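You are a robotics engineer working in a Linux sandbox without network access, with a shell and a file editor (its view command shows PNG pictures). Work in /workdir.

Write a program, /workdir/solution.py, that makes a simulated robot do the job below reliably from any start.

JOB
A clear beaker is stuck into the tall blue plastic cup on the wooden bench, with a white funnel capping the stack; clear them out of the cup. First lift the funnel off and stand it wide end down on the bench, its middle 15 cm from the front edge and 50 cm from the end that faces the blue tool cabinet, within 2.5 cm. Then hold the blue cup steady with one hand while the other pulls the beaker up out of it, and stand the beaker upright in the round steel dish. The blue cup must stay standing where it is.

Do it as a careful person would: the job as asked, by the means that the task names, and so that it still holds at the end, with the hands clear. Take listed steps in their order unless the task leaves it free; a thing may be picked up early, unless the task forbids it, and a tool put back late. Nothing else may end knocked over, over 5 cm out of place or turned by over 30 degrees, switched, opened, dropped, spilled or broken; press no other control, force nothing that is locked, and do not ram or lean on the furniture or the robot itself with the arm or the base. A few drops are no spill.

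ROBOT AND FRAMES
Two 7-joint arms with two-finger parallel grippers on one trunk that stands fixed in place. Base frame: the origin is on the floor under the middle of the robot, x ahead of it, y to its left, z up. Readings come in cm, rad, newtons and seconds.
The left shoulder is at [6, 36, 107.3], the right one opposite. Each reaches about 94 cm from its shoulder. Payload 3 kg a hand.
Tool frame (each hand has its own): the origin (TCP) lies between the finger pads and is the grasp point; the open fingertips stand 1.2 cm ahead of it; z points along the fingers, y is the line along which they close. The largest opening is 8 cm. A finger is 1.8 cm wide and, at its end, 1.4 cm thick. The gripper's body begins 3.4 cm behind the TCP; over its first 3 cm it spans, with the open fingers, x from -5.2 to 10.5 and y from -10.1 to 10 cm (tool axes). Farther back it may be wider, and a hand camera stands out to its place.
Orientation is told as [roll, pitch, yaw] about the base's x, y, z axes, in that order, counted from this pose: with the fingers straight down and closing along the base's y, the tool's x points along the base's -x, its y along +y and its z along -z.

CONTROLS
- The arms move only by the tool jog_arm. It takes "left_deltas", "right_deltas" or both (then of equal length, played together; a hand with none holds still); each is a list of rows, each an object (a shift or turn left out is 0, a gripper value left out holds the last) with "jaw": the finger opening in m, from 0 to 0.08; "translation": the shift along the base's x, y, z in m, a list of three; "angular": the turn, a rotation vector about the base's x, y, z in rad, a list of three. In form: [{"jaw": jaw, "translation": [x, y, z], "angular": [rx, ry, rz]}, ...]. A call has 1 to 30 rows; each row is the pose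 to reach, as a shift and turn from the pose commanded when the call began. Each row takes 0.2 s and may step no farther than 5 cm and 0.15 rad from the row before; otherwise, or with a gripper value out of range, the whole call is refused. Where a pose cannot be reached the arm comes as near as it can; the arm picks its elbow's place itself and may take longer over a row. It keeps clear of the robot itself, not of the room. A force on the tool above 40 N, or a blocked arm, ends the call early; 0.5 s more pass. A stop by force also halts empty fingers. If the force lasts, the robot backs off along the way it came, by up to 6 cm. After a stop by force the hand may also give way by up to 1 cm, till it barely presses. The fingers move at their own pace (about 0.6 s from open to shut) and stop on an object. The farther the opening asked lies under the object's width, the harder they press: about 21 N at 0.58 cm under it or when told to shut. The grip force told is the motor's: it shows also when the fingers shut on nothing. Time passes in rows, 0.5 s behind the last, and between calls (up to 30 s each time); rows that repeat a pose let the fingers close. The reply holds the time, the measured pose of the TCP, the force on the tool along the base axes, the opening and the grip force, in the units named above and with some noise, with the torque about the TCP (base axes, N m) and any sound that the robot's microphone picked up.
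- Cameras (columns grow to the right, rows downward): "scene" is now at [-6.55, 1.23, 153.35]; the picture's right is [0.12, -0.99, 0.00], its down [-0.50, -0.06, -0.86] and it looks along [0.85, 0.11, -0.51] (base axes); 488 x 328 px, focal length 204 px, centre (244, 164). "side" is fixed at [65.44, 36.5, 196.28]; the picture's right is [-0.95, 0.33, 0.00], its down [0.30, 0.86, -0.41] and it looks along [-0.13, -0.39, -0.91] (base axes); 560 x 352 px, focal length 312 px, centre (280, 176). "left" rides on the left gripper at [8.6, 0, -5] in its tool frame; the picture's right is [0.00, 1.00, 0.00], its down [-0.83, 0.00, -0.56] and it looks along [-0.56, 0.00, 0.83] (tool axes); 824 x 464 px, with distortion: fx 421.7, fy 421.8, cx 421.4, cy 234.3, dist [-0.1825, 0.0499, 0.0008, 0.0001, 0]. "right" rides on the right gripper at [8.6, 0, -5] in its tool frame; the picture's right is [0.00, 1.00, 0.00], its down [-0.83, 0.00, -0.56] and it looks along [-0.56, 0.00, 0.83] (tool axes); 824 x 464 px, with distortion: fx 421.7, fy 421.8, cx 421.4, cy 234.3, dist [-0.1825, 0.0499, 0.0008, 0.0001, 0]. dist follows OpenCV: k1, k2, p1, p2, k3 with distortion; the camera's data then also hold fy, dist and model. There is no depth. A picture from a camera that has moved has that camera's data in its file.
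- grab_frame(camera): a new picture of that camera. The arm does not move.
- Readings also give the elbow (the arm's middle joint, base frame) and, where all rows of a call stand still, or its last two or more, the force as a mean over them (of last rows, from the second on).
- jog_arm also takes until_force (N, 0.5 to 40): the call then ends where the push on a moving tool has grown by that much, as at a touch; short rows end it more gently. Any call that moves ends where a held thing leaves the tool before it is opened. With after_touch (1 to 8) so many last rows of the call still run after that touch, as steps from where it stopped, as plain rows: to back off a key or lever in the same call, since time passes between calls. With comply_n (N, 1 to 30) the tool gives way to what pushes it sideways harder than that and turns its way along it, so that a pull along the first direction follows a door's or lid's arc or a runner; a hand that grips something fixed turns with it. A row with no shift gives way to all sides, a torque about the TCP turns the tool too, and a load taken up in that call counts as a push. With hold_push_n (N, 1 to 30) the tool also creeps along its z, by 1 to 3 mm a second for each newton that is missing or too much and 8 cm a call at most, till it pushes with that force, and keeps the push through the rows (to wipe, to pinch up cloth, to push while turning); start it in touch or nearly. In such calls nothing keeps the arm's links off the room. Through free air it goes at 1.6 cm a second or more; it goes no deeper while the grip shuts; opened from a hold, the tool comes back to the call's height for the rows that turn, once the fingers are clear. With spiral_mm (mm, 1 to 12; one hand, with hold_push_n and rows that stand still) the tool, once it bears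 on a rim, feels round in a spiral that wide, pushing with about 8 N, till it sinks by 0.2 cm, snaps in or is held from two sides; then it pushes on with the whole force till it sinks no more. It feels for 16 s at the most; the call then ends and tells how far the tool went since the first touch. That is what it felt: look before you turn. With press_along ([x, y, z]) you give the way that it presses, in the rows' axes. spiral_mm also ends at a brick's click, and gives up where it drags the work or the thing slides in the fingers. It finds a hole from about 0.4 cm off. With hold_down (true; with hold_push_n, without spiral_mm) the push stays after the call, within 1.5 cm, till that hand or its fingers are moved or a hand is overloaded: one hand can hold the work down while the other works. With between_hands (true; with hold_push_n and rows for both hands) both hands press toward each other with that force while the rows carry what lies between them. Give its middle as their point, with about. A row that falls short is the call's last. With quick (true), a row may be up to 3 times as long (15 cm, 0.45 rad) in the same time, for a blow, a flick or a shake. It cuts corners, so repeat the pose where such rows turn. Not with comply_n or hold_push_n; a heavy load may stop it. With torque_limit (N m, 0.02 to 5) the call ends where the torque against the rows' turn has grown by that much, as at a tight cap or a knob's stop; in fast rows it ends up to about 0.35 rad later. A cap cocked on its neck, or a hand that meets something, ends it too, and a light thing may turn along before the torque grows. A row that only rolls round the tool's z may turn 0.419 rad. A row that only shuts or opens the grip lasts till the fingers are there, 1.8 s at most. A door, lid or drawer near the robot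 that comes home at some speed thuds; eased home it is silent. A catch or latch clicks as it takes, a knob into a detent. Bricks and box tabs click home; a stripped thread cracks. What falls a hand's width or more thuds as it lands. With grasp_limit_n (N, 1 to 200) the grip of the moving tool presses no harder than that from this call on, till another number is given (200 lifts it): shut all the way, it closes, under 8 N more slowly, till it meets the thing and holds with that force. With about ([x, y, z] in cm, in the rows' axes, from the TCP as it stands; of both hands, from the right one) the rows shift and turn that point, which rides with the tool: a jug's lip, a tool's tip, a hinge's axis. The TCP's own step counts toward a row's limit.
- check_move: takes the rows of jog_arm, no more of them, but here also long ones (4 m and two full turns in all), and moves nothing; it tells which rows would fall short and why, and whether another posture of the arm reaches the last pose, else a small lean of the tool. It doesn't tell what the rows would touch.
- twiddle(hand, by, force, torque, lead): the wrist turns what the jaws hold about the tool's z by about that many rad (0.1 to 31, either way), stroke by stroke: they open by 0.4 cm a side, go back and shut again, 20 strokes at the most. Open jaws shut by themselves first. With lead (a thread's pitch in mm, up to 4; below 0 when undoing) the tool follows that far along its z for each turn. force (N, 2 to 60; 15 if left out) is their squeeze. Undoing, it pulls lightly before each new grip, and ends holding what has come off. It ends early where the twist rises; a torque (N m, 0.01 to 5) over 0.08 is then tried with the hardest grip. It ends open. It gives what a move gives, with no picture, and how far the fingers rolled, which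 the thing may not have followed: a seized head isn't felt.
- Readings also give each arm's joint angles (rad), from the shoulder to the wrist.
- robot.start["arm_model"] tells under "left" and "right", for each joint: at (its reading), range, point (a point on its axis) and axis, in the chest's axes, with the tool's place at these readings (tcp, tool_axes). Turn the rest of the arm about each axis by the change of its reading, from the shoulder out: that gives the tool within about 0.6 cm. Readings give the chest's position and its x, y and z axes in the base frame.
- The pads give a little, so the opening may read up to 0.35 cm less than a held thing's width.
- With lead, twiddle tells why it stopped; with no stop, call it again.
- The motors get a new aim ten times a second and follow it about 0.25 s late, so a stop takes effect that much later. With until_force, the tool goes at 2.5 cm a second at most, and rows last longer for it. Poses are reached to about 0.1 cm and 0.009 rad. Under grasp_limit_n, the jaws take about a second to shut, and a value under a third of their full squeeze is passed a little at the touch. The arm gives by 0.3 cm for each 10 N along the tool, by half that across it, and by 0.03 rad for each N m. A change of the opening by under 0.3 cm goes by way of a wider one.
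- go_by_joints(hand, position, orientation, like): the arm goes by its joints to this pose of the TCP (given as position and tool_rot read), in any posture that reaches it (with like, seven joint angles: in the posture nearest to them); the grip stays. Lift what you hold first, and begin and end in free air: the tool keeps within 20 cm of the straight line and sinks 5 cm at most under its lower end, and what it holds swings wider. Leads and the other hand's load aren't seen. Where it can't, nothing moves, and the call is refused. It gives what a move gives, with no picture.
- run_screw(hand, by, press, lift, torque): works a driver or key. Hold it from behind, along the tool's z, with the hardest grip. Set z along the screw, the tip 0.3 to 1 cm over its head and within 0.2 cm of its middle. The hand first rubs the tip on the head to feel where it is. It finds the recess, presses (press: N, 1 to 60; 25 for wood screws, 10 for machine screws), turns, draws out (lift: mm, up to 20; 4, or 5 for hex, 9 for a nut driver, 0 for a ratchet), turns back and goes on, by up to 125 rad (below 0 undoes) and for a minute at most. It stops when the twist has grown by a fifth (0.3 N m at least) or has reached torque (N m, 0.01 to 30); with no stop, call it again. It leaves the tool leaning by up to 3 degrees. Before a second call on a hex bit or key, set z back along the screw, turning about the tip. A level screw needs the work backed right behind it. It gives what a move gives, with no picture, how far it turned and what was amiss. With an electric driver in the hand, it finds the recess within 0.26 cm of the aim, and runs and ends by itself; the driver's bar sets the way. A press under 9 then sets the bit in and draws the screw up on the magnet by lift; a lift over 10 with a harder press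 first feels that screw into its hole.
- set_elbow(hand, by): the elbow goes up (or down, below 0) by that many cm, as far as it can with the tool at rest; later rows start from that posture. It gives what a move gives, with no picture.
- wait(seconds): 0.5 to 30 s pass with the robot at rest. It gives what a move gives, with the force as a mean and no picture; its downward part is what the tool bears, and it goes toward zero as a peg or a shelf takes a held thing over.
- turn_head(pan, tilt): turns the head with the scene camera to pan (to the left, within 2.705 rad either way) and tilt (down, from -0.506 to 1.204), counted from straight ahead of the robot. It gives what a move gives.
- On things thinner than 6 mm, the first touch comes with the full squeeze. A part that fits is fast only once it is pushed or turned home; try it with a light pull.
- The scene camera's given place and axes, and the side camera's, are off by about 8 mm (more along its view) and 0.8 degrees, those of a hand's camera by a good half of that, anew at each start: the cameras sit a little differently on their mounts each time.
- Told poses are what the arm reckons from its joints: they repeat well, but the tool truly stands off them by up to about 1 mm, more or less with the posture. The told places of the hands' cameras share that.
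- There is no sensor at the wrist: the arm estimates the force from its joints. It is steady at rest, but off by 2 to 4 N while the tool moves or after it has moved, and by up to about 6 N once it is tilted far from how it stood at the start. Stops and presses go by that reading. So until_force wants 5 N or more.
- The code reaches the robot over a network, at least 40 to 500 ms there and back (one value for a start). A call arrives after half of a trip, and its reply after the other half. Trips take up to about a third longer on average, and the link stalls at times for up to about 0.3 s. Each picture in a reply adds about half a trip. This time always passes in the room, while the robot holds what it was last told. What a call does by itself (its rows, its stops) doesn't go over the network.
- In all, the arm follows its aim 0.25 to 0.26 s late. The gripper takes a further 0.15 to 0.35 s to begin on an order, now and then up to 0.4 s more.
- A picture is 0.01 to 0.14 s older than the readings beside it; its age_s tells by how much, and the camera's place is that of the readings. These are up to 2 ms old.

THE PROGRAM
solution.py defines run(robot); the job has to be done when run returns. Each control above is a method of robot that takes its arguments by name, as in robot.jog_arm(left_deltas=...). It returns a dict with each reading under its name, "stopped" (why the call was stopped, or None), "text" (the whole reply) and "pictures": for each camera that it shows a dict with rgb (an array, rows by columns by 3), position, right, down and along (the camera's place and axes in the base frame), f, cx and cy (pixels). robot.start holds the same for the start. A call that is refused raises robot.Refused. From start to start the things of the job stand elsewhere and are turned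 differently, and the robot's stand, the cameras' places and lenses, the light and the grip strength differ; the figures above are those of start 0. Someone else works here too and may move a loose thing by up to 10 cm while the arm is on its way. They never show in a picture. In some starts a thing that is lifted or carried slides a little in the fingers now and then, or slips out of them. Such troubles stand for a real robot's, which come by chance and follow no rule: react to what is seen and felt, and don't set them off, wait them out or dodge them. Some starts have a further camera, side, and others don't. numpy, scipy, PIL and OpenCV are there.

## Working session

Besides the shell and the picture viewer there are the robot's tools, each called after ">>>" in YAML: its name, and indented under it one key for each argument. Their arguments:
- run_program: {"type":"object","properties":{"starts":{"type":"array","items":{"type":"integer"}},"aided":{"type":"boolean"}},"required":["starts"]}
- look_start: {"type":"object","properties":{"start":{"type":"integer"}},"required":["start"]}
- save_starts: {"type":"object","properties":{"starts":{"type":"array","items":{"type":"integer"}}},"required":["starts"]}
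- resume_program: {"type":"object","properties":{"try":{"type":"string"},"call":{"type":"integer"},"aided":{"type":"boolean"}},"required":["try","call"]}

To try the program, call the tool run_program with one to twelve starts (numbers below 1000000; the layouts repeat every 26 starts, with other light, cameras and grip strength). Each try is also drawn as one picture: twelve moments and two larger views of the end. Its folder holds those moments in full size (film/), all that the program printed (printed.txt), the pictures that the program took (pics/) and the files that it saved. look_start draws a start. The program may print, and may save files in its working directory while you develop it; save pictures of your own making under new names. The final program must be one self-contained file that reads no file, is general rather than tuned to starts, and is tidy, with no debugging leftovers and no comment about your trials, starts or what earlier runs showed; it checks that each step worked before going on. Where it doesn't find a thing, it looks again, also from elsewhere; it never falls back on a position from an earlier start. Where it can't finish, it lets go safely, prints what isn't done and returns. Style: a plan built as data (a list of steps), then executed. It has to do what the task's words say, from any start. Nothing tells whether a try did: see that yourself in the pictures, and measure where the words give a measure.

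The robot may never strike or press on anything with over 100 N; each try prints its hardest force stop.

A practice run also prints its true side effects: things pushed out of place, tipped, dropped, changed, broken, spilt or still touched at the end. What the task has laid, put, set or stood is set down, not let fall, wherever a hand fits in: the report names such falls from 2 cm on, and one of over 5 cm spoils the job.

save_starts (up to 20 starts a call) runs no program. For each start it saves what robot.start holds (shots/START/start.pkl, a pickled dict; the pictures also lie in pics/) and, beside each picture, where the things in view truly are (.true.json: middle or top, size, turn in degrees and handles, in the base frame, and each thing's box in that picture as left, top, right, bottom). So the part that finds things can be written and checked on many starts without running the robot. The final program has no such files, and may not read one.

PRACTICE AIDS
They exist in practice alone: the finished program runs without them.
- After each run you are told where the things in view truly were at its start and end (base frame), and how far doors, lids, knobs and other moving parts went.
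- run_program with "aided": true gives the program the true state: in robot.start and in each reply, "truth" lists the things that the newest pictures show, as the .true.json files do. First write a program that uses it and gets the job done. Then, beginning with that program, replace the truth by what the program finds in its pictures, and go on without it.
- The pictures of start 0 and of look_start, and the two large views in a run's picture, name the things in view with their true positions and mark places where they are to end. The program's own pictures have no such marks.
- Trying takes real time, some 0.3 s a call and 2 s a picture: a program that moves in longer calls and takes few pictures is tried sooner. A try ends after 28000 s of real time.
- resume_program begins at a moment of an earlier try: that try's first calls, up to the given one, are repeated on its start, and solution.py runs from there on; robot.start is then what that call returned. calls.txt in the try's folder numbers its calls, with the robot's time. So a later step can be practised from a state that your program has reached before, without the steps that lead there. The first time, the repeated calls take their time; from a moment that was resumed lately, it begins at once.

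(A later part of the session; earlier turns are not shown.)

```bash
cd /workdir; cat src/a_head.py src/c_arm.py src/d_body.py
```

```text
"""Clear a funnel and a stuck beaker out of a cup with two arms.

Lengths are in cm and angles in rad, in the robot's base frame.
"""
import itertools
import warnings
from dataclasses import dataclass, field, replace

import cv2
import numpy as np
from scipy import ndimage
from scipy.optimize import least_squares
from scipy.spatial.transform import Rotation

HANDS = ("left", "right")
OTHER = {"left": "right", "right": "left"}
SIDE = {"left": 1.0, "right": -1.0}
UP = np.array([0.0, 0.0, 1.0])
FINGERS_DOWN = np.diag([-1.0, 1.0, -1.0])


class Setback(Exception):
    """A step did not work out and may be tried again."""


def unit(vectors):
    return vectors / np.maximum(np.linalg.norm(vectors, axis=-1, keepdims=True), 1e-9)


def turned(rotvec):
    return Rotation.from_rotvec(rotvec).as_matrix()


def turn_between(start, end):
    """The rotation vector, in base axes, from one orientation to another."""
    return Rotation.from_matrix(end @ np.swapaxes(start, -1, -2)).as_rotvec()


def level(heading):
    """The level unit vector(s) with that heading."""
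    return np.stack([np.cos(heading), np.sin(heading), np.zeros_like(heading)], -1)


def aimed(heading, dip, camera_up=False):
    """Tool axes with the fingers along a heading, dipped under level, and closing level."""
    heading, dip = np.asarray(heading, float), np.asarray(dip, float)
    z = level(heading) * np.cos(dip)[..., None] - UP * np.sin(dip)[..., None]
    y = level(heading + np.pi / 2) * np.where(camera_up, -1.0, 1.0)[..., None]
    return np.stack([np.cross(y, z), y, z], -1)


def bearing(start, end):
    return np.arctan2(end[1] - start[1], end[0] - start[0])


def apart(a, b):
    """The level distance of two points."""
    return float(np.hypot(a[0] - b[0], a[1] - b[1]))


# ---------------------------------------------------------------- the arms

# Balls that cover the right arm, stretched upward: link, place from the shoulder, radius.
LINK_BALLS = [
    (2, 0, 0, 17, 5.8), (3, 0, 0, 24, 5.8), (3, 8.2, 5.8, 31.6, 5.7), (3, 6, 0, 31.6, 5.8),
    (4, 8.2, -5.8, 31.6, 5.7), (4, 0, 0, 40, 5.8), (5, 0, 0, 47, 5.8), (5, 0, 4.5, 52, 4.8),
    (5, 0, 8, 57, 4.0), (5, 0, 9, 63, 4.0), (5, 0, 8.2, 70, 5.2), (5, 0, 3, 70, 5.4),
    (6, 0, -0.7, 70, 5.2), (6, -4.4, 0, 69.5, 5.2), (6, -8.8, 0, 66.3, 5.0),
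    (6, -8.8, 0, 72, 4.8), (7, -8.8, 0, 77.5, 4.7)]
# Balls that cover the hand, in the tool frame: what stands out from it, then palm and fingers.
FITTING_BALLS = [
    (9.2, 0, -6.1, 2.1), (6.6, 0, -7.3, 1.0), (4.3, 0, -8.2, 1.0), (0, -6.2, -12.7, 3.0),
    (0, 6.2, -12.7, 3.0), (-3.6, -3.3, -6.3, 2.0), (-3.6, 0, -6.3, 2.0), (-3.6, 3.3, -6.3, 2.0)]
PALM_BALLS = (
    [(0, y, -5.3, 2.3) for y in np.linspace(-8.2, 8.2, 7)]
    + [(0, y, -8.4, 2.7) for y in np.linspace(-7.9, 7.9, 6)]
    + [(0, y, 0.3, 1.1) for y in (-4.7, 4.7)] + [(0, y, -1.8, 1.3) for y in (-5.2, 5.2)])
STRAIGHT_ELBOW = 0.467
PALM_BEHIND, PALM_HALF_WIDTH = 3.4, 2.0


class Arm:
    """Kinematics and bulk of one arm, for many postures at once."""

    def __init__(self, hand, readings):
        model = readings["arm_model"][hand]
        chest, axes = np.array(readings["chest position"]), np.array(readings["chest axes"])
        self.hand = hand
        self.at = np.array(model["at"])
        self.low, self.high = np.array(model["range"]).T
        self.points = np.array(model["point"]) @ axes + chest
        self.axes = unit(np.array(model["axis"]) @ axes)
        self.skews = np.cross(np.eye(3), self.axes[:, None])
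        self.tcp = np.array(model["tcp"]) @ axes + chest
        self.tool = Rotation.from_matrix((np.array(model["tool_axes"]) @ axes).T).as_matrix()
        self.shoulder = self.points[0]

        stretched = self.frames(np.zeros((1, 7)))
        balls = []
        for link, x, y, z, radius in LINK_BALLS:
            turn, shift = (part[0] for part in stretched[link - 1])
            place = self.shoulder + [x, -SIDE[hand] * y, z]
            balls.append((link - 1, *turn.T @ (place - shift), radius))
        for *place, radius in FITTING_BALLS + PALM_BALLS:
            balls.append((6, *self.tcp + self.tool @ place, radius))
        balls = np.array(balls)
        self.ball_links, self.ball_places, self.radii = balls[:, 0], balls[:, 1:4], balls[:, 4]

    def frames(self, joints):
        turn, shift, frames = np.eye(3), np.zeros(3), []
        for angle, point, skew in zip((joints - self.at).T, self.points, self.skews):
            angle = angle[:, None, None]
            after = turn @ (np.eye(3) + np.sin(angle) * skew + (1 - np.cos(angle)) * (skew @ skew))
            turn, shift = after, shift + turn @ point - after @ point
            frames.append((turn, shift))
        return frames

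    def pose(self, joints):
        turn, shift = self.frames(joints)[-1]
        return turn @ self.tcp + shift, turn @ self.tool

    def balls(self, joints):
        return np.concatenate(
            [self.ball_places[self.ball_links == link] @ turn.transpose(0, 2, 1) + shift[:, None]
             for link, (turn, shift) in enumerate(self.frames(joints))], 1)

    def solve(self, joints, place, axes, rounds):
        """Go toward the poses by least joint motion, as the robot does; also tell the miss."""
        for round_ in range(rounds + 1):
            frames = self.frames(joints)
            turn, shift = frames[-1]
            tcp = turn @ self.tcp + shift
            error = np.hstack([(place - tcp) / 100, turn_between(turn @ self.tool, axes)])
            if round_ == rounds:
                return joints, np.linalg.norm(error * [100, 100, 100, 15, 15, 15], axis=1)
            spins = np.stack([r @ axis for (r, _), axis in zip(frames, self.axes)], 1)
            hubs = np.stack([r @ point + t for (r, t), point in zip(frames, self.points)], 1)
            effect = np.concatenate([np.cross(spins, tcp[:, None] - hubs) / 100, spins], 2)
            weights = np.linalg.solve(effect.transpose(0, 2, 1) @ effect + 2e-5 * np.eye(6),
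                                      error[..., None])
            step = (effect @ weights)[..., 0]
            step *= 0.4 / np.maximum(np.abs(step).max(1, keepdims=True), 0.4)
            joints = np.clip(joints + step, self.low, self.high)

    def follow(self, joints, poses):
        """The postures along straight tool moves through the poses, and the worst miss."""
        track, worst = [joints], np.zeros(len(joints))
        for place, axes in poses:
            start, start_axes = self.pose(joints)
            shift, turn = place - start, turn_between(start_axes, axes)
            length = np.maximum(np.linalg.norm(shift, axis=1) / 3.5, np.linalg.norm(turn, axis=1) / 0.2)
            count = int(np.ceil(max(np.percentile(length, 90), 1)))
            for part in np.arange(1, count + 1) / count:
                joints, miss = self.solve(joints, start + shift * part, turned(turn * part) @ start_axes, 3)
                track.append(joints)
                worst = np.maximum(worst, miss)
        return np.stack(track, 1), worst

    def guesses(self, place, rng):
        """Varied postures that point the arm roughly at the places."""
        spread = rng.normal(size=(len(place), 7)) * [0, 0.35, 0.8, 0.35, 0, 0.4, 0]
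        joints = spread + [0, 0.6, 0, 1.6, 0, 0.6, 0]
        joints[:, 0] = -SIDE[self.hand] * bearing(self.shoulder, place.T) - 0.6 * joints[:, 2]
        for wrist in (4, 6):
            joints[:, wrist] = rng.uniform(self.low[wrist], self.high[wrist], len(place))
        return np.clip(joints, self.low, self.high)

    def slack(self, joints):
        """How far the nearest joint is from the end of its range."""
        return np.minimum(joints - self.low, self.high - joints).min(-1)


# ---------------------------------------------------------------- keeping clear

MAST = [(-7.0, 0.0, 4.0, 70.0, 150.0), (-8.0, 0.0, 9.0, 145.0, 165.0)]


def post_distance(points, post):
    """Distance of points from an upright cylinder (x, y, radius, foot, top); below 0 inside."""
    x, y, radius, foot, top = post
    out = np.hypot(points[..., 0] - x, points[..., 1] - y) - radius
    over = np.maximum(foot - points[..., 2], points[..., 2] - top)
    return np.hypot(np.maximum(out, 0), np.maximum(over, 0)) + np.minimum(np.maximum(out, over), 0)


@dataclass
class Room:
    """What an arm has to keep clear of. Palm and fingers may go near the handled posts."""
    bench: "Bench"
    posts: list
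    handled: list = field(default_factory=list)
    other_balls: np.ndarray = None
    other_radii: np.ndarray = None

    def clearance(self, arm, joints):
        """The least gap in each posture."""
        balls = arm.balls(joints.reshape(-1, 7)).astype(np.float32)
        gaps = self.bench.distance(balls)
        for post in self.posts + MAST:
            gaps = np.minimum(gaps, post_distance(balls, post))
        bulk = slice(0, -len(PALM_BALLS))
        for post in self.handled:
            gaps[:, bulk] = np.minimum(gaps[:, bulk], post_distance(balls[:, bulk], post) + 0.7)
        if self.other_balls is not None:
            for ball, radius in zip(self.other_balls.astype(np.float32), self.other_radii):
                offset = balls - ball
                gaps = np.minimum(gaps, np.sqrt(np.einsum("...i,...i", offset, offset)) - radius - 0.7)
        return (gaps - arm.radii).min(1).reshape(joints.shape[:-1])


@dataclass
class Move:
    """A chosen way of doing something: its settings, the posture at its key pose, its cost."""
    hand: str
    settings: dict
    joints: np.ndarray
    entry: np.ndarray
    cost: float


def search(arm, joints_now, ranges, layout, samples=1500):
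    """The cheapest Move within the ranges of its settings, or None.

    layout(settings) gives the key pose, the ways that lead on from it as (poses, room) with
    the way in (backward) first, and the cost of the settings themselves.
    """
    rng = np.random.default_rng(0)
    low, high = np.array(list(ranges.values()), float).T
    values = rng.uniform(low, high, (samples, len(low)))
    joints = arm.guesses(layout(dict(zip(ranges, values.T)))[0][0], rng)
    best = None
    for rounds, spread in ((30, 0.12), (14, 0.06), (12, 0.03), (10, 0.0)):
        key, ways, _ = layout(dict(zip(ranges, values.T)))
        joints, miss = arm.solve(joints, *key, rounds)
        near = np.argsort(miss)[:max(int((miss < 0.1).sum()), 40)]
        values, joints, miss = values[near], joints[near], miss[near]
        rough = miss + strain(arm, joints[:, None], ways[0][1].clearance(arm, joints))
        near = np.argsort(rough)[:220]
        values, joints, miss = values[near], joints[near], miss[near]

        _, ways, cost = layout(dict(zip(ranges, values.T)))
        tracks, gap = [], np.inf
        for poses, room in ways:
            track, worst = arm.follow(joints, poses)
            tracks.append(track)
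            miss, gap = np.maximum(miss, worst), np.minimum(gap, room.clearance(arm, track).min(1))
        entry, every = tracks[0][:, -1], np.concatenate(tracks, 1)
        travel = sum(np.linalg.norm(np.diff(track, axis=1), axis=2).sum(1) for track in tracks)
        cost = (cost + strain(arm, every, gap) + 5 * miss + 0.08 * travel
                + 0.08 * np.linalg.norm(entry - joints_now, axis=1))
        sound = (miss < 0.08) & (gap > 0.4) & (arm.slack(every).min(1) > 0.02)
        order = np.argsort(cost + 10 * ~sound)
        first = order[0]
        if sound[first] and (best is None or cost[first] < best.cost):
            best = Move(arm.hand, dict(zip(ranges, values[first])), joints[first], entry[first], cost[first])
        parents = np.repeat(order[:25], 8)
        values = np.clip(values[parents] + rng.normal(size=(len(parents), len(low))) * spread * (high - low),
                         low, high)
        joints = joints[parents] + rng.normal(size=(len(parents), 7)) * 2 * spread
    return best


def strain(arm, track, gap):
    """What it costs to pass near obstacles, near the joints' ends or with a stretched arm."""
    bend = np.maximum(track[..., 3].min(1) - STRAIGHT_ELBOW, 0)
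    return (4 * np.exp(-np.maximum(gap, 0) / 1.2) - np.minimum(gap, 0)
            + 3 * np.exp(-arm.slack(track).min(1) / 0.1) + 3 * np.exp(-bend / 0.15))


def joint_route(arm, start, end, room):
    """Postures that lead from start to end in straight joint moves through free air, or None."""
    rng = np.random.default_rng(0)
    ends = room.clearance(arm, np.array([start, end]))
    parts = np.linspace(0, 1, 12)[:, None]
    wanted = np.minimum(4.0, np.concatenate([ends[0] - 0.3 + 6 * parts[:, 0], ends[1] + 5.7 - 6 * parts[:, 0]]))
    for spread, count in ((0.0, 1), (0.3, 150), (0.7, 300)):
        vias = (start + end) / 2 + rng.normal(size=(count, 7)) * spread * [1, 1, 1, 1, 0.7, 1, 0.7]
        vias = np.clip(vias, arm.low + 0.05, arm.high - 0.05)[:, None]
        tracks = np.concatenate([start + (vias - start) * parts, vias + (end - vias) * parts], 1)
        free = (room.clearance(arm, tracks) >= wanted).all(1) & (vias[:, 0, 3] < 2.7)
        if free.any():
            lengths = np.linalg.norm(np.diff(tracks[free], axis=1), axis=2).sum(1)
            return [vias[free][np.argmin(lengths), 0], end] if spread else [end]
    return None


# ---------------------------------------------------------------- driving the robot

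class Body:
    """The robot's controls, with its latest readings and the poses that it was told."""

    def __init__(self, robot):
        self.robot = robot
        self.readings = dict(robot.start)
        self.arms = {hand: Arm(hand, robot.start) for hand in HANDS}
        self.told = {hand: self.pose(hand) for hand in HANDS}

    def call(self, control, **arguments):
        try:
            reply = getattr(self.robot, control)(**arguments)
        except self.robot.Refused as refusal:
            raise Setback(f"{control} was refused: {refusal}") from refusal
        self.readings.update(reply)
        return reply

    def pose(self, hand):
        turn = Rotation.from_euler("xyz", self.readings[f"{hand}_tool_rot"]).as_matrix()
        return np.array(self.readings[f"{hand}_position"]), turn @ FINGERS_DOWN

    def joints(self, hand):
        return np.array(self.readings[f"{hand}_joint angles"])

    def width(self, hand):
        return self.readings[f"{hand}_gripper_width"]

    def settle(self, hand, goal, stopped):
        """Note which pose the hand is now told to keep, after a move toward the goal."""
        place, axes = self.pose(hand)
        there = np.linalg.norm(place - goal[0]) < 0.3 and np.linalg.norm(turn_between(axes, goal[1])) < 0.02
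        self.told[hand] = goal if there and not stopped else (place, axes)

    def jog(self, hand, place, axes=None, pace=3.5, **limits):
        """Move straight, easing in and out, at most pace cm a row. Tell why it stopped early."""
        start, start_axes = self.told[hand]
        axes = start_axes if axes is None else axes
        shift, turn = place - start, turn_between(start_axes, axes)
        length = max(np.linalg.norm(shift) / pace, np.linalg.norm(turn) / (0.035 * pace), 0.5)
        count = int(np.ceil(length * np.pi / 2))
        parts = (1 - np.cos(np.pi * np.arange(count + 1) / count)) / 2
        for first in range(0, count, 30):
            rows = [{"translation": (shift * part / 100).tolist(), "angular": (turn * part).tolist()}
                    for part in parts[first + 1:first + 31] - parts[first]]
            stopped = self.call("jog_arm", **{f"{hand}_deltas": rows}, **limits)["stopped"]
            if stopped:
                break
        self.settle(hand, (place, axes), stopped)
        return stopped

    def jaw(self, hand, opening):
        self.call("jog_arm", **{f"{hand}_deltas": [{"jaw": opening / 100}]})
        return self.width(hand)

    def swing(self, hand, route):
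        """Go through the postures by the joints, in hops along which the tool runs nearly straight."""
        arm = self.arms[hand]
        parts = np.linspace(0, 1, 9)[:, None]
        for end in route:
            start = self.joints(hand)
            for hops in range(1, 7):
                stops = start + (end - start) * np.linspace(0, 1, hops + 1)[:, None]
                paths = [arm.pose(a + (b - a) * parts)[0] for a, b in itertools.pairwise(stops)]
                if np.abs(end - start).max() < 2.2 * hops and all(
                        np.linalg.norm(path - path[0] - (path[-1] - path[0]) * parts, axis=1).max() < 12
                        and path[:, 2].min() > path[[0, -1], 2].min() - 3 for path in paths):
                    break
            for stop in stops[1:]:
                place, axes = (part[0] for part in arm.pose(stop[None]))
                with warnings.catch_warnings(action="ignore"):
                    angles = Rotation.from_matrix(axes @ FINGERS_DOWN).as_euler("xyz")
                stopped = self.call("go_by_joints", hand=hand, position=place.tolist(),
                                    orientation=angles.tolist(), like=stop.tolist())["stopped"]
                self.settle(hand, (place, axes), stopped)
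                if stopped:
                    raise Setback(f"the {hand} arm was stopped on its way: {stopped}")
```

```bash
cd /workdir; cat dev/e3.py; cat dev/trace.py; cat dev/cam.py; cat dev/mont.py
```

```text
import pickle,time
np.set_printoptions(precision=2,suppress=True,linewidth=170)
class Bench:
    def __init__(s,front): s.front=front
    def distance(s,p):
        out=s.front-p[...,0]; over=p[...,2]-90
        d=np.hypot(np.maximum(out,0),np.maximum(over,0))+np.minimum(np.maximum(out,over),0)
        return np.minimum(d,s.front+66-p[...,0])
r=np.radians
class LBody(Body):
    log=[]; th={}; tag=''
    def call(s,control,**a):
        rep=super().call(control,**a)
        for t in rep.get('truth',[]): s.th[t['name']]=t
        s.log.append((s.tag,control,a,rep)); return rep
def run(robot):
    import builtins,io; global print; buf=io.StringIO(); print=lambda *a,**k: builtins.print(*a,file=buf)
    b=LBody(robot)
    try: job(b,robot)
    except Setback as e: print('SETBACK',b.tag,e)
    pickle.dump(b.log,open('log.pkl','wb')); open('out.txt','w').write(buf.getvalue())
def job(b,robot):
    th=b.th
    for t in robot.start['truth']: th[t['name']]=t
    bx,by=th.get('side bench top',{'top':[81.5,0,0]})['top'][:2]; dx,dy=bx-81.5,by
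    bench=Bench(48.5+dx); goal=np.array([63.5+dx,-25+dy,90])
    at=lambda n:np.array(th[n]['centre'][:2]+[90])
    clutter=[(78+dx,-33+dy,5.5,90,93.5),(101+dx,-33+dy,6,90,117),(96+dx,22+dy,8,90,92),(97+dx,34+dy,4,90,97),(63+dx,-57+dy,8,90,94.5)]
    fun=lambda p:[(p[0],p[1],7.8,p[2],p[2]+1),(p[0],p[1],5.6,p[2],p[2]+2.5),(p[0],p[1],3.8,p[2],p[2]+5),(p[0],p[1],2.2,p[2],p[2]+7),(p[0],p[1],1,p[2],p[2]+12.6)]
    def stack(): c=at('water cup'); return [(c[0],c[1],3.8,90,105),(c[0],c[1],3.6,105,112)]
    def dishp(): c=at('steel dish'); return [(c[0],c[1],7,90,96)]
    def room(h,posts,handled=[]):
        o=b.arms[OTHER[h]]; return Room(bench,clutter+posts,handled,o.balls(b.joints(OTHER[h])[None])[0],o.radii)
    def show(n,m):
        if m is None: print('   ',n,None); return m
        print('   ',n,m.hand,'cost %.2f'%m.cost,{k:round(float(np.degrees(v) if k in('heading','dip','turn') else v),1) for k,v in m.settings.items()},m.joints); return m
    def jog(tag,h,p,R=None,**k):
        b.tag=tag; st=b.jog(h,p,R,**k)
        if st or np.linalg.norm(b.pose(h)[0]-p)>.3: print(tag,'stop',st and st[:70],b.pose(h)[0]-p,b.readings[h+'_contact_force'])
        return st
    def go(h,q,rm):
        b.tag='transit'; route=joint_route(b.arms[h],b.joints(h),q,rm)
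        if route is None: raise Setback('no route')
        b.swing(h,route); print('transit',h,len(route),b.joints(h)-q)
    W={}
    for h in HANDS:
        jog('watch',h,np.array([38,42*SIDE[h],140]),aimed(-.25*SIDE[h],np.pi/2),pace=4); W[h]=b.joints(h)
    b.call('turn_head',pan=0.05,tilt=0.6)
    for c in('left','right','scene'): b.call('grab_frame',camera=c)
    for attempt in range(3):
        cup=at('water cup'); opts=[]
        for h in HANDS:
            a=b.arms[h]; be=bearing(a.shoulder,cup)
            rin=room(h,stack()+dishp(),fun(cup+[0,0,18.8])); rc=room(h,stack()+dishp())
            L=cup+unit(goal-cup)*14
            def lay(s):
                R=aimed(s['heading'],s['dip'],s['up']>.5); n=len(R); p=np.tile(cup+[0,0,29.1],(n,1)); R2=aimed(s['heading']+s['turn'],s['dip'],s['up']>.5); g=np.tile(goal+[0,0,10.3],(n,1))
                return (p,R),[([(p-10*R[...,2],R)],rin),([(p+5.5*UP,R),(np.tile(L+34.6*UP,(n,1)),R),(g+2*UP,R2),(g,R2),(g-8*R2[...,2],R2)],rc)],1.0*(s['dip']-1.1)**2
            m=show('funnel',search(a,b.joints(h),dict(heading=(be-1.3,be+1.3),dip=(r(20),r(90)),up=(0,1),turn=(-1.6,1.6)),lay))
            if m: opts.append(m)
        m=min(opts,key=lambda m:m.cost); h=m.hand; s=m.settings
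        go(h,m.entry,room(h,stack()+dishp()+fun(cup+[0,0,18.8])))
        b.tag='funnel look'; b.call('grab_frame',camera=h)
        if apart(cup,at('water cup'))<1: break
        print('MOVED',cup,at('water cup'))
    R=aimed(s['heading'],s['dip'],s['up']>.5); R2=aimed(s['heading']+s['turn'],s['dip'],s['up']>.5); p=cup+[0,0,29.1]; g=goal+[0,0,10.3]
    jog('funnel in',h,p,R,pace=1.5); print('funnel grip',b.jaw(h,0),b.readings[h+'_grasp_force'])
    jog('funnel lift',h,p+5.5*UP,pace=1.5); jog('funnel away',h,cup+unit(goal-cup)*14+34.6*UP,pace=2.5); jog('funnel down',h,g+2*UP,R2,pace=2.5)
    b.tag='funnel hover'; b.call('grab_frame',camera=h)
    jog('funnel touch',h,g-1*UP,pace=.6,until_force=6); b.jaw(h,8)
    jog('funnel back',h,g-8*R2[:,2],pace=2); b.call('grab_frame',camera=h)
    go(h,W[h],room(h,stack()+dishp()+fun(goal)))
    for attempt in range(3):
        cup=at('water cup'); dish=at('steel dish'); opts=[]
        def beaker_move(h,rms):
            a=b.arms[h]; be=bearing(a.shoulder,cup)
            def lay(s):
                R=aimed(s['heading'],s['dip'],s['up']>.5); f=level(s['heading']); d=.75*np.cos(s['dip']); hh=np.minimum((3-(3.55-d)*np.cos(s['dip']))/np.sin(s['dip']),2.5)
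                p=cup+UP*(22-hh)[:,None]-d[:,None]*f; R2=aimed(s['heading']+s['turn'],s['dip'],s['up']>.5); g=dish+UP*(9.85-hh)[:,None]-d[:,None]*level(s['heading']+s['turn'])
                return (p,R),[([(p-9*R[...,2],R)],rms[0]),([(p+5*UP,R)],rms[0]),([(p+5*UP,R),(p+5*UP+unit(dish-cup)*10,R),(g+7.5*UP,R2),(g,R2),(g-8*R2[...,2],R2)],rms[1])],1.0*(s['dip']-1.25)**2
            return show('beaker',search(a,b.joints(h),dict(heading=(be-1.3,be+1.3),dip=(r(30),r(90)),up=(0,1),turn=(-1.6,1.6)),lay))
        for h in HANDS:
            o=OTHER[h]; r2=Room(bench,clutter+dishp()+fun(goal),stack())
            mb=beaker_move(h,[r2,r2])
            if mb is None: continue
            a=b.arms[o]; be=bearing(a.shoulder,cup)
            rm=Room(bench,clutter+dishp()+fun(goal),stack(),b.arms[h].balls(mb.joints[None])[0],b.arms[h].radii); 
            def lay(s):
                R=aimed(s['heading'],s['dip'],s['up']>.5); d=3.95-3.4*np.cos(s['dip'])+2*np.sin(s['dip'])+s['short']; f=level(s['heading'])
                p=cup+UP*s['height'][:,None]-f*d[:,None]
                return (p,R),[([(p-7*f,R),(p-9*f+6*UP,R)],rm)],0.1*(s['height']-7)+3*s['dip']+2*s['short']
            mc=show('cup',search(a,b.joints(o),dict(heading=(be-1.6,be+1.6),dip=(0,r(18)),up=(0,1),height=(6.5,12.5),short=(0,.6)),lay))
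            if mc: opts.append((mb.cost+mc.cost,mb,mc))
        _,mb,mc=min(opts,key=lambda o:o[0]); h=mb.hand; o=mc.hand; s=mc.settings
        go(o,mc.entry,room(o,stack()+dishp()+fun(goal)))
        R=aimed(s['heading'],s['dip'],s['up']>.5); d=3.95-3.4*np.cos(s['dip'])+2*np.sin(s['dip'])+s['short']; f=level(s['heading']); pc=cup+UP*s['height']-f*d
        b.tag='cup look0'; b.call('grab_frame',camera=o)
        if apart(cup,at('water cup'))<1:
            jog('cup pre',o,pc-7*f,R,pace=2); b.call('grab_frame',camera=o)
            if apart(cup,at('water cup'))<1: break
            jog('cup off',o,pc-9*f+6*UP,R,pace=2)
        print('MOVED',cup,at('water cup')); go(o,W[o],room(o,stack()+dishp()+fun(goal)))
    jog('cup in',o,pc,R,pace=1,until_force=10); print('cup grip',s['height'],b.jaw(o,0),b.readings[o+'_grasp_force'],b.joints(o)-mc.joints)
    cup=at('water cup')
    m=beaker_move(h,[room(h,dishp()+fun(goal),stack()),Room(bench,clutter+dishp()+fun(goal),stack())]); s=m.settings
    go(h,m.entry,room(h,stack()+dishp()+fun(goal))); b.tag='beaker look'; b.call('grab_frame',camera=h)
    R=aimed(s['heading'],s['dip'],s['up']>.5); d=.75*np.cos(s['dip']); hh=min((3-(3.55-d)*np.cos(s['dip']))/np.sin(s['dip']),2.5)
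    p=at('lab beaker')+UP*(22-hh)-d*level(s['heading']); p=at('water cup')+UP*(22-hh)-d*level(s['heading']); R2=aimed(s['heading']+s['turn'],s['dip'],s['up']>.5)
    jog('beaker in',h,p,R,pace=1,until_force=10); print('beaker grip',b.jaw(h,0),b.readings[h+'_grasp_force'],'spout rel',(th['lab beaker']['yaw']+180-np.degrees(s['heading'])+180)%360-180)
    for k in range(1,7):
        b.tag='pull'; b.call('jog_arm',**{h+'_deltas':[{'translation':[0,0,.002]}]}); print('  pull',b.readings[h+'_contact_force'][2],b.readings[o+'_contact_force'][2],th['lab beaker']['foot_top_z'],th['water cup']['foot_top_z'],b.width(h))
    b.told[h]=(p+1.2*UP,R)
    jog('pull',h,p+5*UP,pace=.7); b.call('grab_frame',camera=h)
    b.tag='cup open'; b.jaw(o,8); jog('cup back',o,pc-7*f,pace=1.5); jog('cup back',o,pc-9*f+6*UP,pace=2.5)
    go(o,W[o],room(o,stack()+dishp()+fun(goal)))
    jog('beaker away',h,p+5*UP+unit(dish-cup)*10,pace=2.5)
    for k in range(3):
        dish=at('steel dish'); g=dish+UP*(9.85-hh)-d*level(s['heading']+s['turn'])
        jog('beaker over',h,g+7.5*UP,R2,pace=2.5); b.tag='dish look'; b.call('grab_frame',camera=o)
        if apart(dish,at('steel dish'))<.5: break
        print('DISH MOVED',dish,at('steel dish'))
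    b.call('grab_frame',camera=h)
    jog('beaker low',h,g+2*UP,pace=1.5); jog('beaker touch',h,g-1*UP,pace=.6,until_force=6); b.jaw(h,8)
    jog('beaker back',h,g-8*R2[:,2],pace=1.5); b.call('grab_frame',camera=h)
    go(h,W[h],room(h,stack()+dishp()+fun(goal))); b.tag='end'
    for c in('left','right'): b.call('grab_frame',camera=c)
import sys,pickle,numpy as np,glob
# print how the true things moved, call by call
def trace(d,full=False):
    L=pickle.load(open(d+'/log.pkl','rb')); last={}
    for tag,ctl,a,rep in L:
        out=[]
        for t in rep.get('truth',[]):
            n=t['name']
            if 'centre' not in t: continue
            v=np.array(t['centre']+[t.get('tilt') or 0])
            if n in last and (np.abs(v-last[n])>[.15,.15,.15,1.5]).any(): out.append(f"{n} {t['centre']} tilt {t.get('tilt')} foot {t.get('foot_top_z',[0])[0]}")
            last[n]=v
        extra=[f'{k}: {v}' for k,v in rep.items() if any(w in k for w in('sound','heard','hear','mic'))]
        if out or extra or full or rep.get('stopped'): print(f"  {rep.get('time_s')} {tag} {ctl} w {rep.get('left_gripper_width')} {rep.get('right_gripper_width')}",'; '.join(out),extra or '',(rep.get('stopped') or '')[:90])
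if __name__=='__main__':
    for d in sys.argv[1:]: print('==',d); trace(d)
import numpy as np, cv2
def proj(pic,P):
    P=np.asarray(P,float); d=P-pic['position']
    z=d@pic['along']; x=d@pic['right']/z; y=d@pic['down']/z
    if 'dist' in pic:
        k1,k2,p1,p2,k3=pic['dist']; r2=x*x+y*y; s=1+k1*r2+k2*r2*r2+k3*r2**3
        x,y=x*s+2*p1*x*y+p2*(r2+2*x*x),y*s+p1*(r2+2*y*y)+2*p2*x*y
    return np.stack([pic['f']*x+pic['cx'],pic.get('fy',pic['f'])*y+pic['cy']],-1)
def rect(pic,o,u,v,ur,vr,res):
    a=np.arange(ur[0],ur[1],res); b=np.arange(vr[1],vr[0],-res)
    P=np.asarray(o)+a[None,:,None]*np.asarray(u)+b[:,None,None]*np.asarray(v)
    uv=proj(pic,P).astype(np.float32)
    return cv2.remap(pic['rgb'][...,::-1],uv[...,0],uv[...,1],cv2.INTER_CUBIC)
def grid(im,ur,vr,res,step=2):
    im=im.copy(); ov=im.copy()
    for a in np.arange(np.ceil(ur[0]/step)*step,ur[1],step):
        x=int(round((a-ur[0])/res)); cv2.line(ov,(x,0),(x,im.shape[0]),(0,255,255),1); cv2.putText(im,'%g'%a,(x+1,12),0,0.4,(0,255,255))
    for b in np.arange(np.ceil(vr[0]/step)*step,vr[1],step):
        y=int(round((vr[1]-b)/res)); cv2.line(ov,(0,y),(im.shape[1],y),(0,255,255),1); cv2.putText(im,'%g'%b,(1,y-1),0,0.4,(0,255,255))
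    return cv2.addWeighted(im,0.75,ov,0.25,0)
import sys,cv2,numpy as np
def mont(files,out,cols,scale=1.0,labels=None):
    ims=[]
    for i,f in enumerate(files):
        im=cv2.imread(f) if isinstance(f,str) else f.copy()
        if scale!=1: im=cv2.resize(im,None,fx=scale,fy=scale,interpolation=cv2.INTER_AREA if scale<1 else cv2.INTER_CUBIC)
        lab=labels[i] if labels else (f if isinstance(f,str) else str(i))
        cv2.putText(im,str(lab)[-40:],(3,14),cv2.FONT_HERSHEY_SIMPLEX,0.45,(0,255,255),1)
        ims.append(im)
    h=max(i.shape[0] for i in ims); w=max(i.shape[1] for i in ims)
    rows=(len(ims)+cols-1)//cols
    M=np.zeros((rows*h,cols*w,3),np.uint8)
    for i,im in enumerate(ims):
        r,c=divmod(i,cols); M[r*h:r*h+im.shape[0],c*w:c*w+im.shape[1]]=im
    cv2.imwrite(out,M)
if __name__=='__main__':
    mont(sys.argv[4:],sys.argv[1],int(sys.argv[2]),float(sys.argv[3]))
```

```bash
cd /workdir; python dev/trace.py runs/006_start* runs/005_start* 2>&1 | cut -c1-260 | grep -v "funnel lift\|funnel away\|funnel down\|beaker away\|beaker over\|beaker low\| pull " | head -150; cat runs/006_start4/printed.txt
```

```text
== runs/006_start1
  28.8 funnel touch jog_arm w 8.0 1.64 funnel [64.5, -25.4, 96.3] tilt 0 foot 90.0  stopped in row 8 (right hand): the force on the tool changed by as much as was asked; the 
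  83.8 beaker touch jog_arm w 7.04 8.0 lab beaker [65.9, 26.4, 95.3] tilt 2 foot 90.3  stopped in row 5 (left hand): the force on the tool changed by as much as was asked; the c
  85.1 beaker touch jog_arm w 8.0 8.0 lab beaker [65.9, 26.5, 95.1] tilt 0 foot 90.4  
== runs/006_start10
  32.7 funnel touch jog_arm w 1.62 8.0 funnel [69.6, -25.5, 96.3] tilt 0 foot 90.0  stopped in row 8 (left hand): the force on the tool changed by as much as was asked; the c
  111.5 beaker touch jog_arm w 7.02 8.0 lab beaker [79.6, 57.8, 95.2] tilt 0 foot 90.4  stopped in row 7 (left hand): the force on the tool changed by as much as was asked; the c
== runs/006_start2
  35.4 funnel touch jog_arm w 1.63 8.02 funnel [62.5, -30.4, 96.3] tilt 0 foot 90.0  stopped in row 8 (left hand): the force on the tool changed by as much as was asked; the c
  104.0 beaker touch jog_arm w 7.33 8.02 lab beaker [73.9, 38.9, 95.2] tilt 1 foot 90.4  stopped in row 7 (left hand): the force on the tool changed by as much as was asked; the c
== runs/006_start3
  30.4 funnel touch jog_arm w 1.63 8.01 funnel [69.4, -30.4, 96.3] tilt 0 foot 90.0  stopped in row 8 (left hand): the force on the tool changed by as much as was asked; the c
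  93.5 beaker touch jog_arm w 8.01 6.95 lab beaker [59.6, 24.1, 95.2] tilt 0 foot 90.4  stopped in row 7 (right hand): the force on the tool changed by as much as was asked; the 
== runs/006_start4
  33.1 funnel touch jog_arm w 8.0 1.66 funnel [62.6, -30.7, 96.3] tilt 0 foot 90.0  stopped in row 7 (right hand): the force on the tool changed by as much as was asked; the 
== runs/006_start5
  31.1 funnel touch jog_arm w 1.68 8.0 funnel [63.2, -26.0, 96.3] tilt 0 foot 90.0  stopped in row 8 (left hand): the force on the tool changed by as much as was asked; the c
  99.8 beaker touch jog_arm w 8.0 6.96 lab beaker [63.5, 0.3, 95.2] tilt 0 foot 90.4  stopped in row 7 (right hand): the force on the tool changed by as much as was asked; the 
== runs/006_start8
  25.9 funnel touch jog_arm w 8.02 1.63 funnel [63.7, -31.0, 96.3] tilt 0 foot 90.0  stopped in row 7 (right hand): the force on the tool changed by as much as was asked; the 
  85.3 beaker touch jog_arm w 6.99 8.02 lab beaker [69.6, 28.1, 95.1] tilt 0 foot 90.4  stopped in row 7 (left hand): the force on the tool changed by as much as was asked; the c
== runs/006_start9
  28.7 funnel touch jog_arm w 8.0 1.64 funnel [63.4, -26.1, 96.3] tilt 0 foot 90.0  stopped in row 8 (right hand): the force on the tool changed by as much as was asked; the 
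== runs/005_start21
  32.6 funnel touch jog_arm w 1.62 8.0 funnel [69.1, -29.1, 96.3] tilt 0 foot 90.0  stopped in row 8 (left hand): the force on the tool changed by as much as was asked; the c
  102.6 beaker touch jog_arm w 7.22 8.0 lab beaker [71.4, 32.4, 95.2] tilt 2 foot 90.4  stopped in row 7 (left hand): the force on the tool changed by as much as was asked; the c
  103.9 beaker touch jog_arm w 8.0 8.0 lab beaker [71.4, 32.3, 95.1] tilt 0 foot 90.4  
== runs/005_start23
  28.0 funnel touch jog_arm w 8.01 1.68 funnel [62.5, -25.1, 96.3] tilt 0 foot 90.0  stopped in row 7 (right hand): the force on the tool changed by as much as was asked; the 
  86.2 beaker touch jog_arm w 8.01 7.17 lab beaker [60.2, 17.1, 95.2] tilt 1 foot 90.4  stopped in row 7 (right hand): the force on the tool changed by as much as was asked; the 
== runs/005_start6
  30.7 funnel touch jog_arm w 8.01 1.68 funnel [63.8, -26.0, 96.3] tilt 0 foot 90.0  stopped in row 7 (right hand): the force on the tool changed by as much as was asked; the 
  102.1 beaker touch jog_arm w 8.01 7.0 lab beaker [75.4, 3.7, 95.1] tilt 0 foot 90.4  stopped in row 8 (right hand): the force on the tool changed by as much as was asked; the 
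== runs/005_start7
  34.0 funnel touch jog_arm w 1.65 8.0 funnel [63.0, -24.1, 96.3] tilt 0 foot 90.0  stopped in row 7 (left hand): the force on the tool changed by as much as was asked; the c
  101.9 beaker touch jog_arm w 7.3 8.0 lab beaker [58.9, 55.9, 95.2] tilt 1 foot 90.4  stopped in row 8 (left hand): the force on the tool changed by as much as was asked; the c
```

```bash
cd /workdir; ls runs/006_start3 runs/006_start3/pics; python - <<'E'
import pickle,json
L=pickle.load(open('runs/006_start3/log.pkl','rb'))
for tag,c,a,r in L:
    if c=='grab_frame': print(tag,a,{k:(v.shape if hasattr(v,'shape') else v) for k,v in r['pictures'][a['camera']].items() if k in('rgb','age_s','f','fy','cx','cy','dist','model')})
print(L[3][3]['truth'])
print([k for k in L[0][3]])
S=pickle.load(open('shots/9/start.pkl','rb'))
for f in('scene',):
    import glob
    for t in json.load(open(glob.glob('shots/9/pics/*scene*.true.json')[0])): print(t)
E
```

```text
runs/006_start3:
calls.txt
film
film.png
log.pkl
out.txt
pics
printed.txt
solution.py

runs/006_start3/pics:
000_left.json
000_left.png
000_right.json
000_right.png
000_scene.json
000_scene.png
000_side.json
000_side.png
005_left.json
005_left.png
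006_right.json
006_right.png
007_scene.json
007_scene.png
010_left.json
010_left.png
018_left.json
018_left.png
023_left.json
023_left.png
030_left.json
030_left.png
032_left.json
032_left.png
038_right.json
038_right.png
050_right.json
050_right.png
061_left.json
061_left.png
062_right.json
062_right.png
068_right.json
068_right.png
073_left.json
073_left.png
074_right.json
074_right.png
watch {'camera': 'left'} {'f': 421.7, 'cx': 421.4, 'cy': 234.3, 'fy': 421.8, 'dist': (5,), 'model': 'radial', 'age_s': 0.047, 'rgb': (464, 824, 3)}
watch {'camera': 'right'} {'f': 421.7, 'cx': 421.4, 'cy': 234.3, 'fy': 421.8, 'dist': (5,), 'model': 'radial', 'age_s': 0.045, 'rgb': (464, 824, 3)}
watch {'camera': 'scene'} {'f': 227.8, 'cx': 244.0, 'cy': 164.0, 'age_s': 0.023, 'rgb': (328, 488, 3)}
funnel look {'camera': 'left'} {'f': 421.7, 'cx': 421.4, 'cy': 234.3, 'fy': 421.8, 'dist': (5,), 'model': 'radial', 'age_s': 0.047, 'rgb': (464, 824, 3)}
funnel hover {'camera': 'left'} {'f': 421.7, 'cx': 421.4, 'cy': 234.3, 'fy': 421.8, 'dist': (5,), 'model': 'radial', 'age_s': 0.041, 'rgb': (464, 824, 3)}
funnel back {'camera': 'left'} {'f': 421.7, 'cx': 421.4, 'cy': 234.3, 'fy': 421.8, 'dist': (5,), 'model': 'radial', 'age_s': 0.02, 'rgb': (464, 824, 3)}
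cup look0 {'camera': 'left'} {'f': 421.7, 'cx': 421.4, 'cy': 234.3, 'fy': 421.8, 'dist': (5,), 'model': 'radial', 'age_s': 0.021, 'rgb': (464, 824, 3)}
cup pre {'camera': 'left'} {'f': 421.7, 'cx': 421.4, 'cy': 234.3, 'fy': 421.8, 'dist': (5,), 'model': 'radial', 'age_s': 0.023, 'rgb': (464, 824, 3)}
beaker look {'camera': 'right'} {'f': 421.7, 'cx': 421.4, 'cy': 234.3, 'fy': 421.8, 'dist': (5,), 'model': 'radial', 'age_s': 0.023, 'rgb': (464, 824, 3)}
pull {'camera': 'right'} {'f': 421.7, 'cx': 421.4, 'cy': 234.3, 'fy': 421.8, 'dist': (5,), 'model': 'radial', 'age_s': 0.027, 'rgb': (464, 824, 3)}
dish look {'camera': 'left'} {'f': 421.7, 'cx': 421.4, 'cy': 234.3, 'fy': 421.8, 'dist': (5,), 'model': 'radial', 'age_s': 0.025, 'rgb': (464, 824, 3)}
dish look {'camera': 'right'} {'f': 421.7, 'cx': 421.4, 'cy': 234.3, 'fy': 421.8, 'dist': (5,), 'model': 'radial', 'age_s': 0.029, 'rgb': (464, 824, 3)}
beaker back {'camera': 'right'} {'f': 421.7, 'cx': 421.4, 'cy': 234.3, 'fy': 421.8, 'dist': (5,), 'model': 'radial', 'age_s': 0.027, 'rgb': (464, 824, 3)}
end {'camera': 'left'} {'f': 421.7, 'cx': 421.4, 'cy': 234.3, 'fy': 421.8, 'dist': (5,), 'model': 'radial', 'age_s': 0.039, 'rgb': (464, 824, 3)}
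end {'camera': 'right'} {'f': 421.7, 'cx': 421.4, 'cy': 234.3, 'fy': 421.8, 'dist': (5,), 'model': 'radial', 'age_s': 0.043, 'rgb': (464, 824, 3)}
[{'name': 'funnel', 'centre': [85.6, 10.8, 115.2], 'size': [13.5, 11.5, 12.5], 'yaw': 24.0, 'tilt': 2, 'foot_top_z': [108.8, 121.6]}, {'name': 'side bench top', 'top': [86.5, -5.0, 90.0], 'size': [148.8, 63.8], 'yaw': -90.0}, {'name': 'water cup', 'centre': [84.7, 10.4, 97.5], 'size': [7.8, 7.6, 15.0], 'yaw': 24.0, 'tilt': 0, 'foot_top_z': [90.0, 105.0]}, {'name': 'lab beaker', 'centre': [84.5, 10.3, 107.3], 'size': [7.5, 7.1, 9.5], 'yaw': 24.0, 'tilt': 0, 'foot_top_z': [102.5, 112.0]}, {'name': 'steel dish', 'centre': [59.7, 24.2, 93.0], 'size': [14.0, 13.6, 6.0], 'yaw': -171.0, 'tilt': 0, 'foot_top_z': [90.0, 96.0]}]
['stopped', 'text', 'time_s', 'left_position', 'left_tool_rot', 'left_contact_force', 'left_wrist_torque', 'left_gripper_width', 'left_grasp_force', 'left_joint angles', 'left_elbow', 'right_position', 'right_tool_rot', 'right_contact_force', 'right_wrist_torque', 'right_gripper_width', 'right_grasp_force', 'right_joint angles', 'right_elbow', "left joints allow a turn about the tool's z of", 'chest position', 'chest axes', 'head pan, tilt', 'truth', 'pictures']
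time_s
things
```

```bash
cd /workdir; P=runs/006_start3/pics; python dev/mont.py dev/m1.png 2 1.0 $P/005_left.png $P/006_right.png $P/007_scene.png $P/010_left.png $P/018_left.png $P/023_left.png; python dev/mont.py dev/m2.png 2 1.0 $P/032_left.png $P/038_right.png $P/050_right.png $P/061_left.png $P/062_right.png $P/068_right.png
```

```text
(no output)
```

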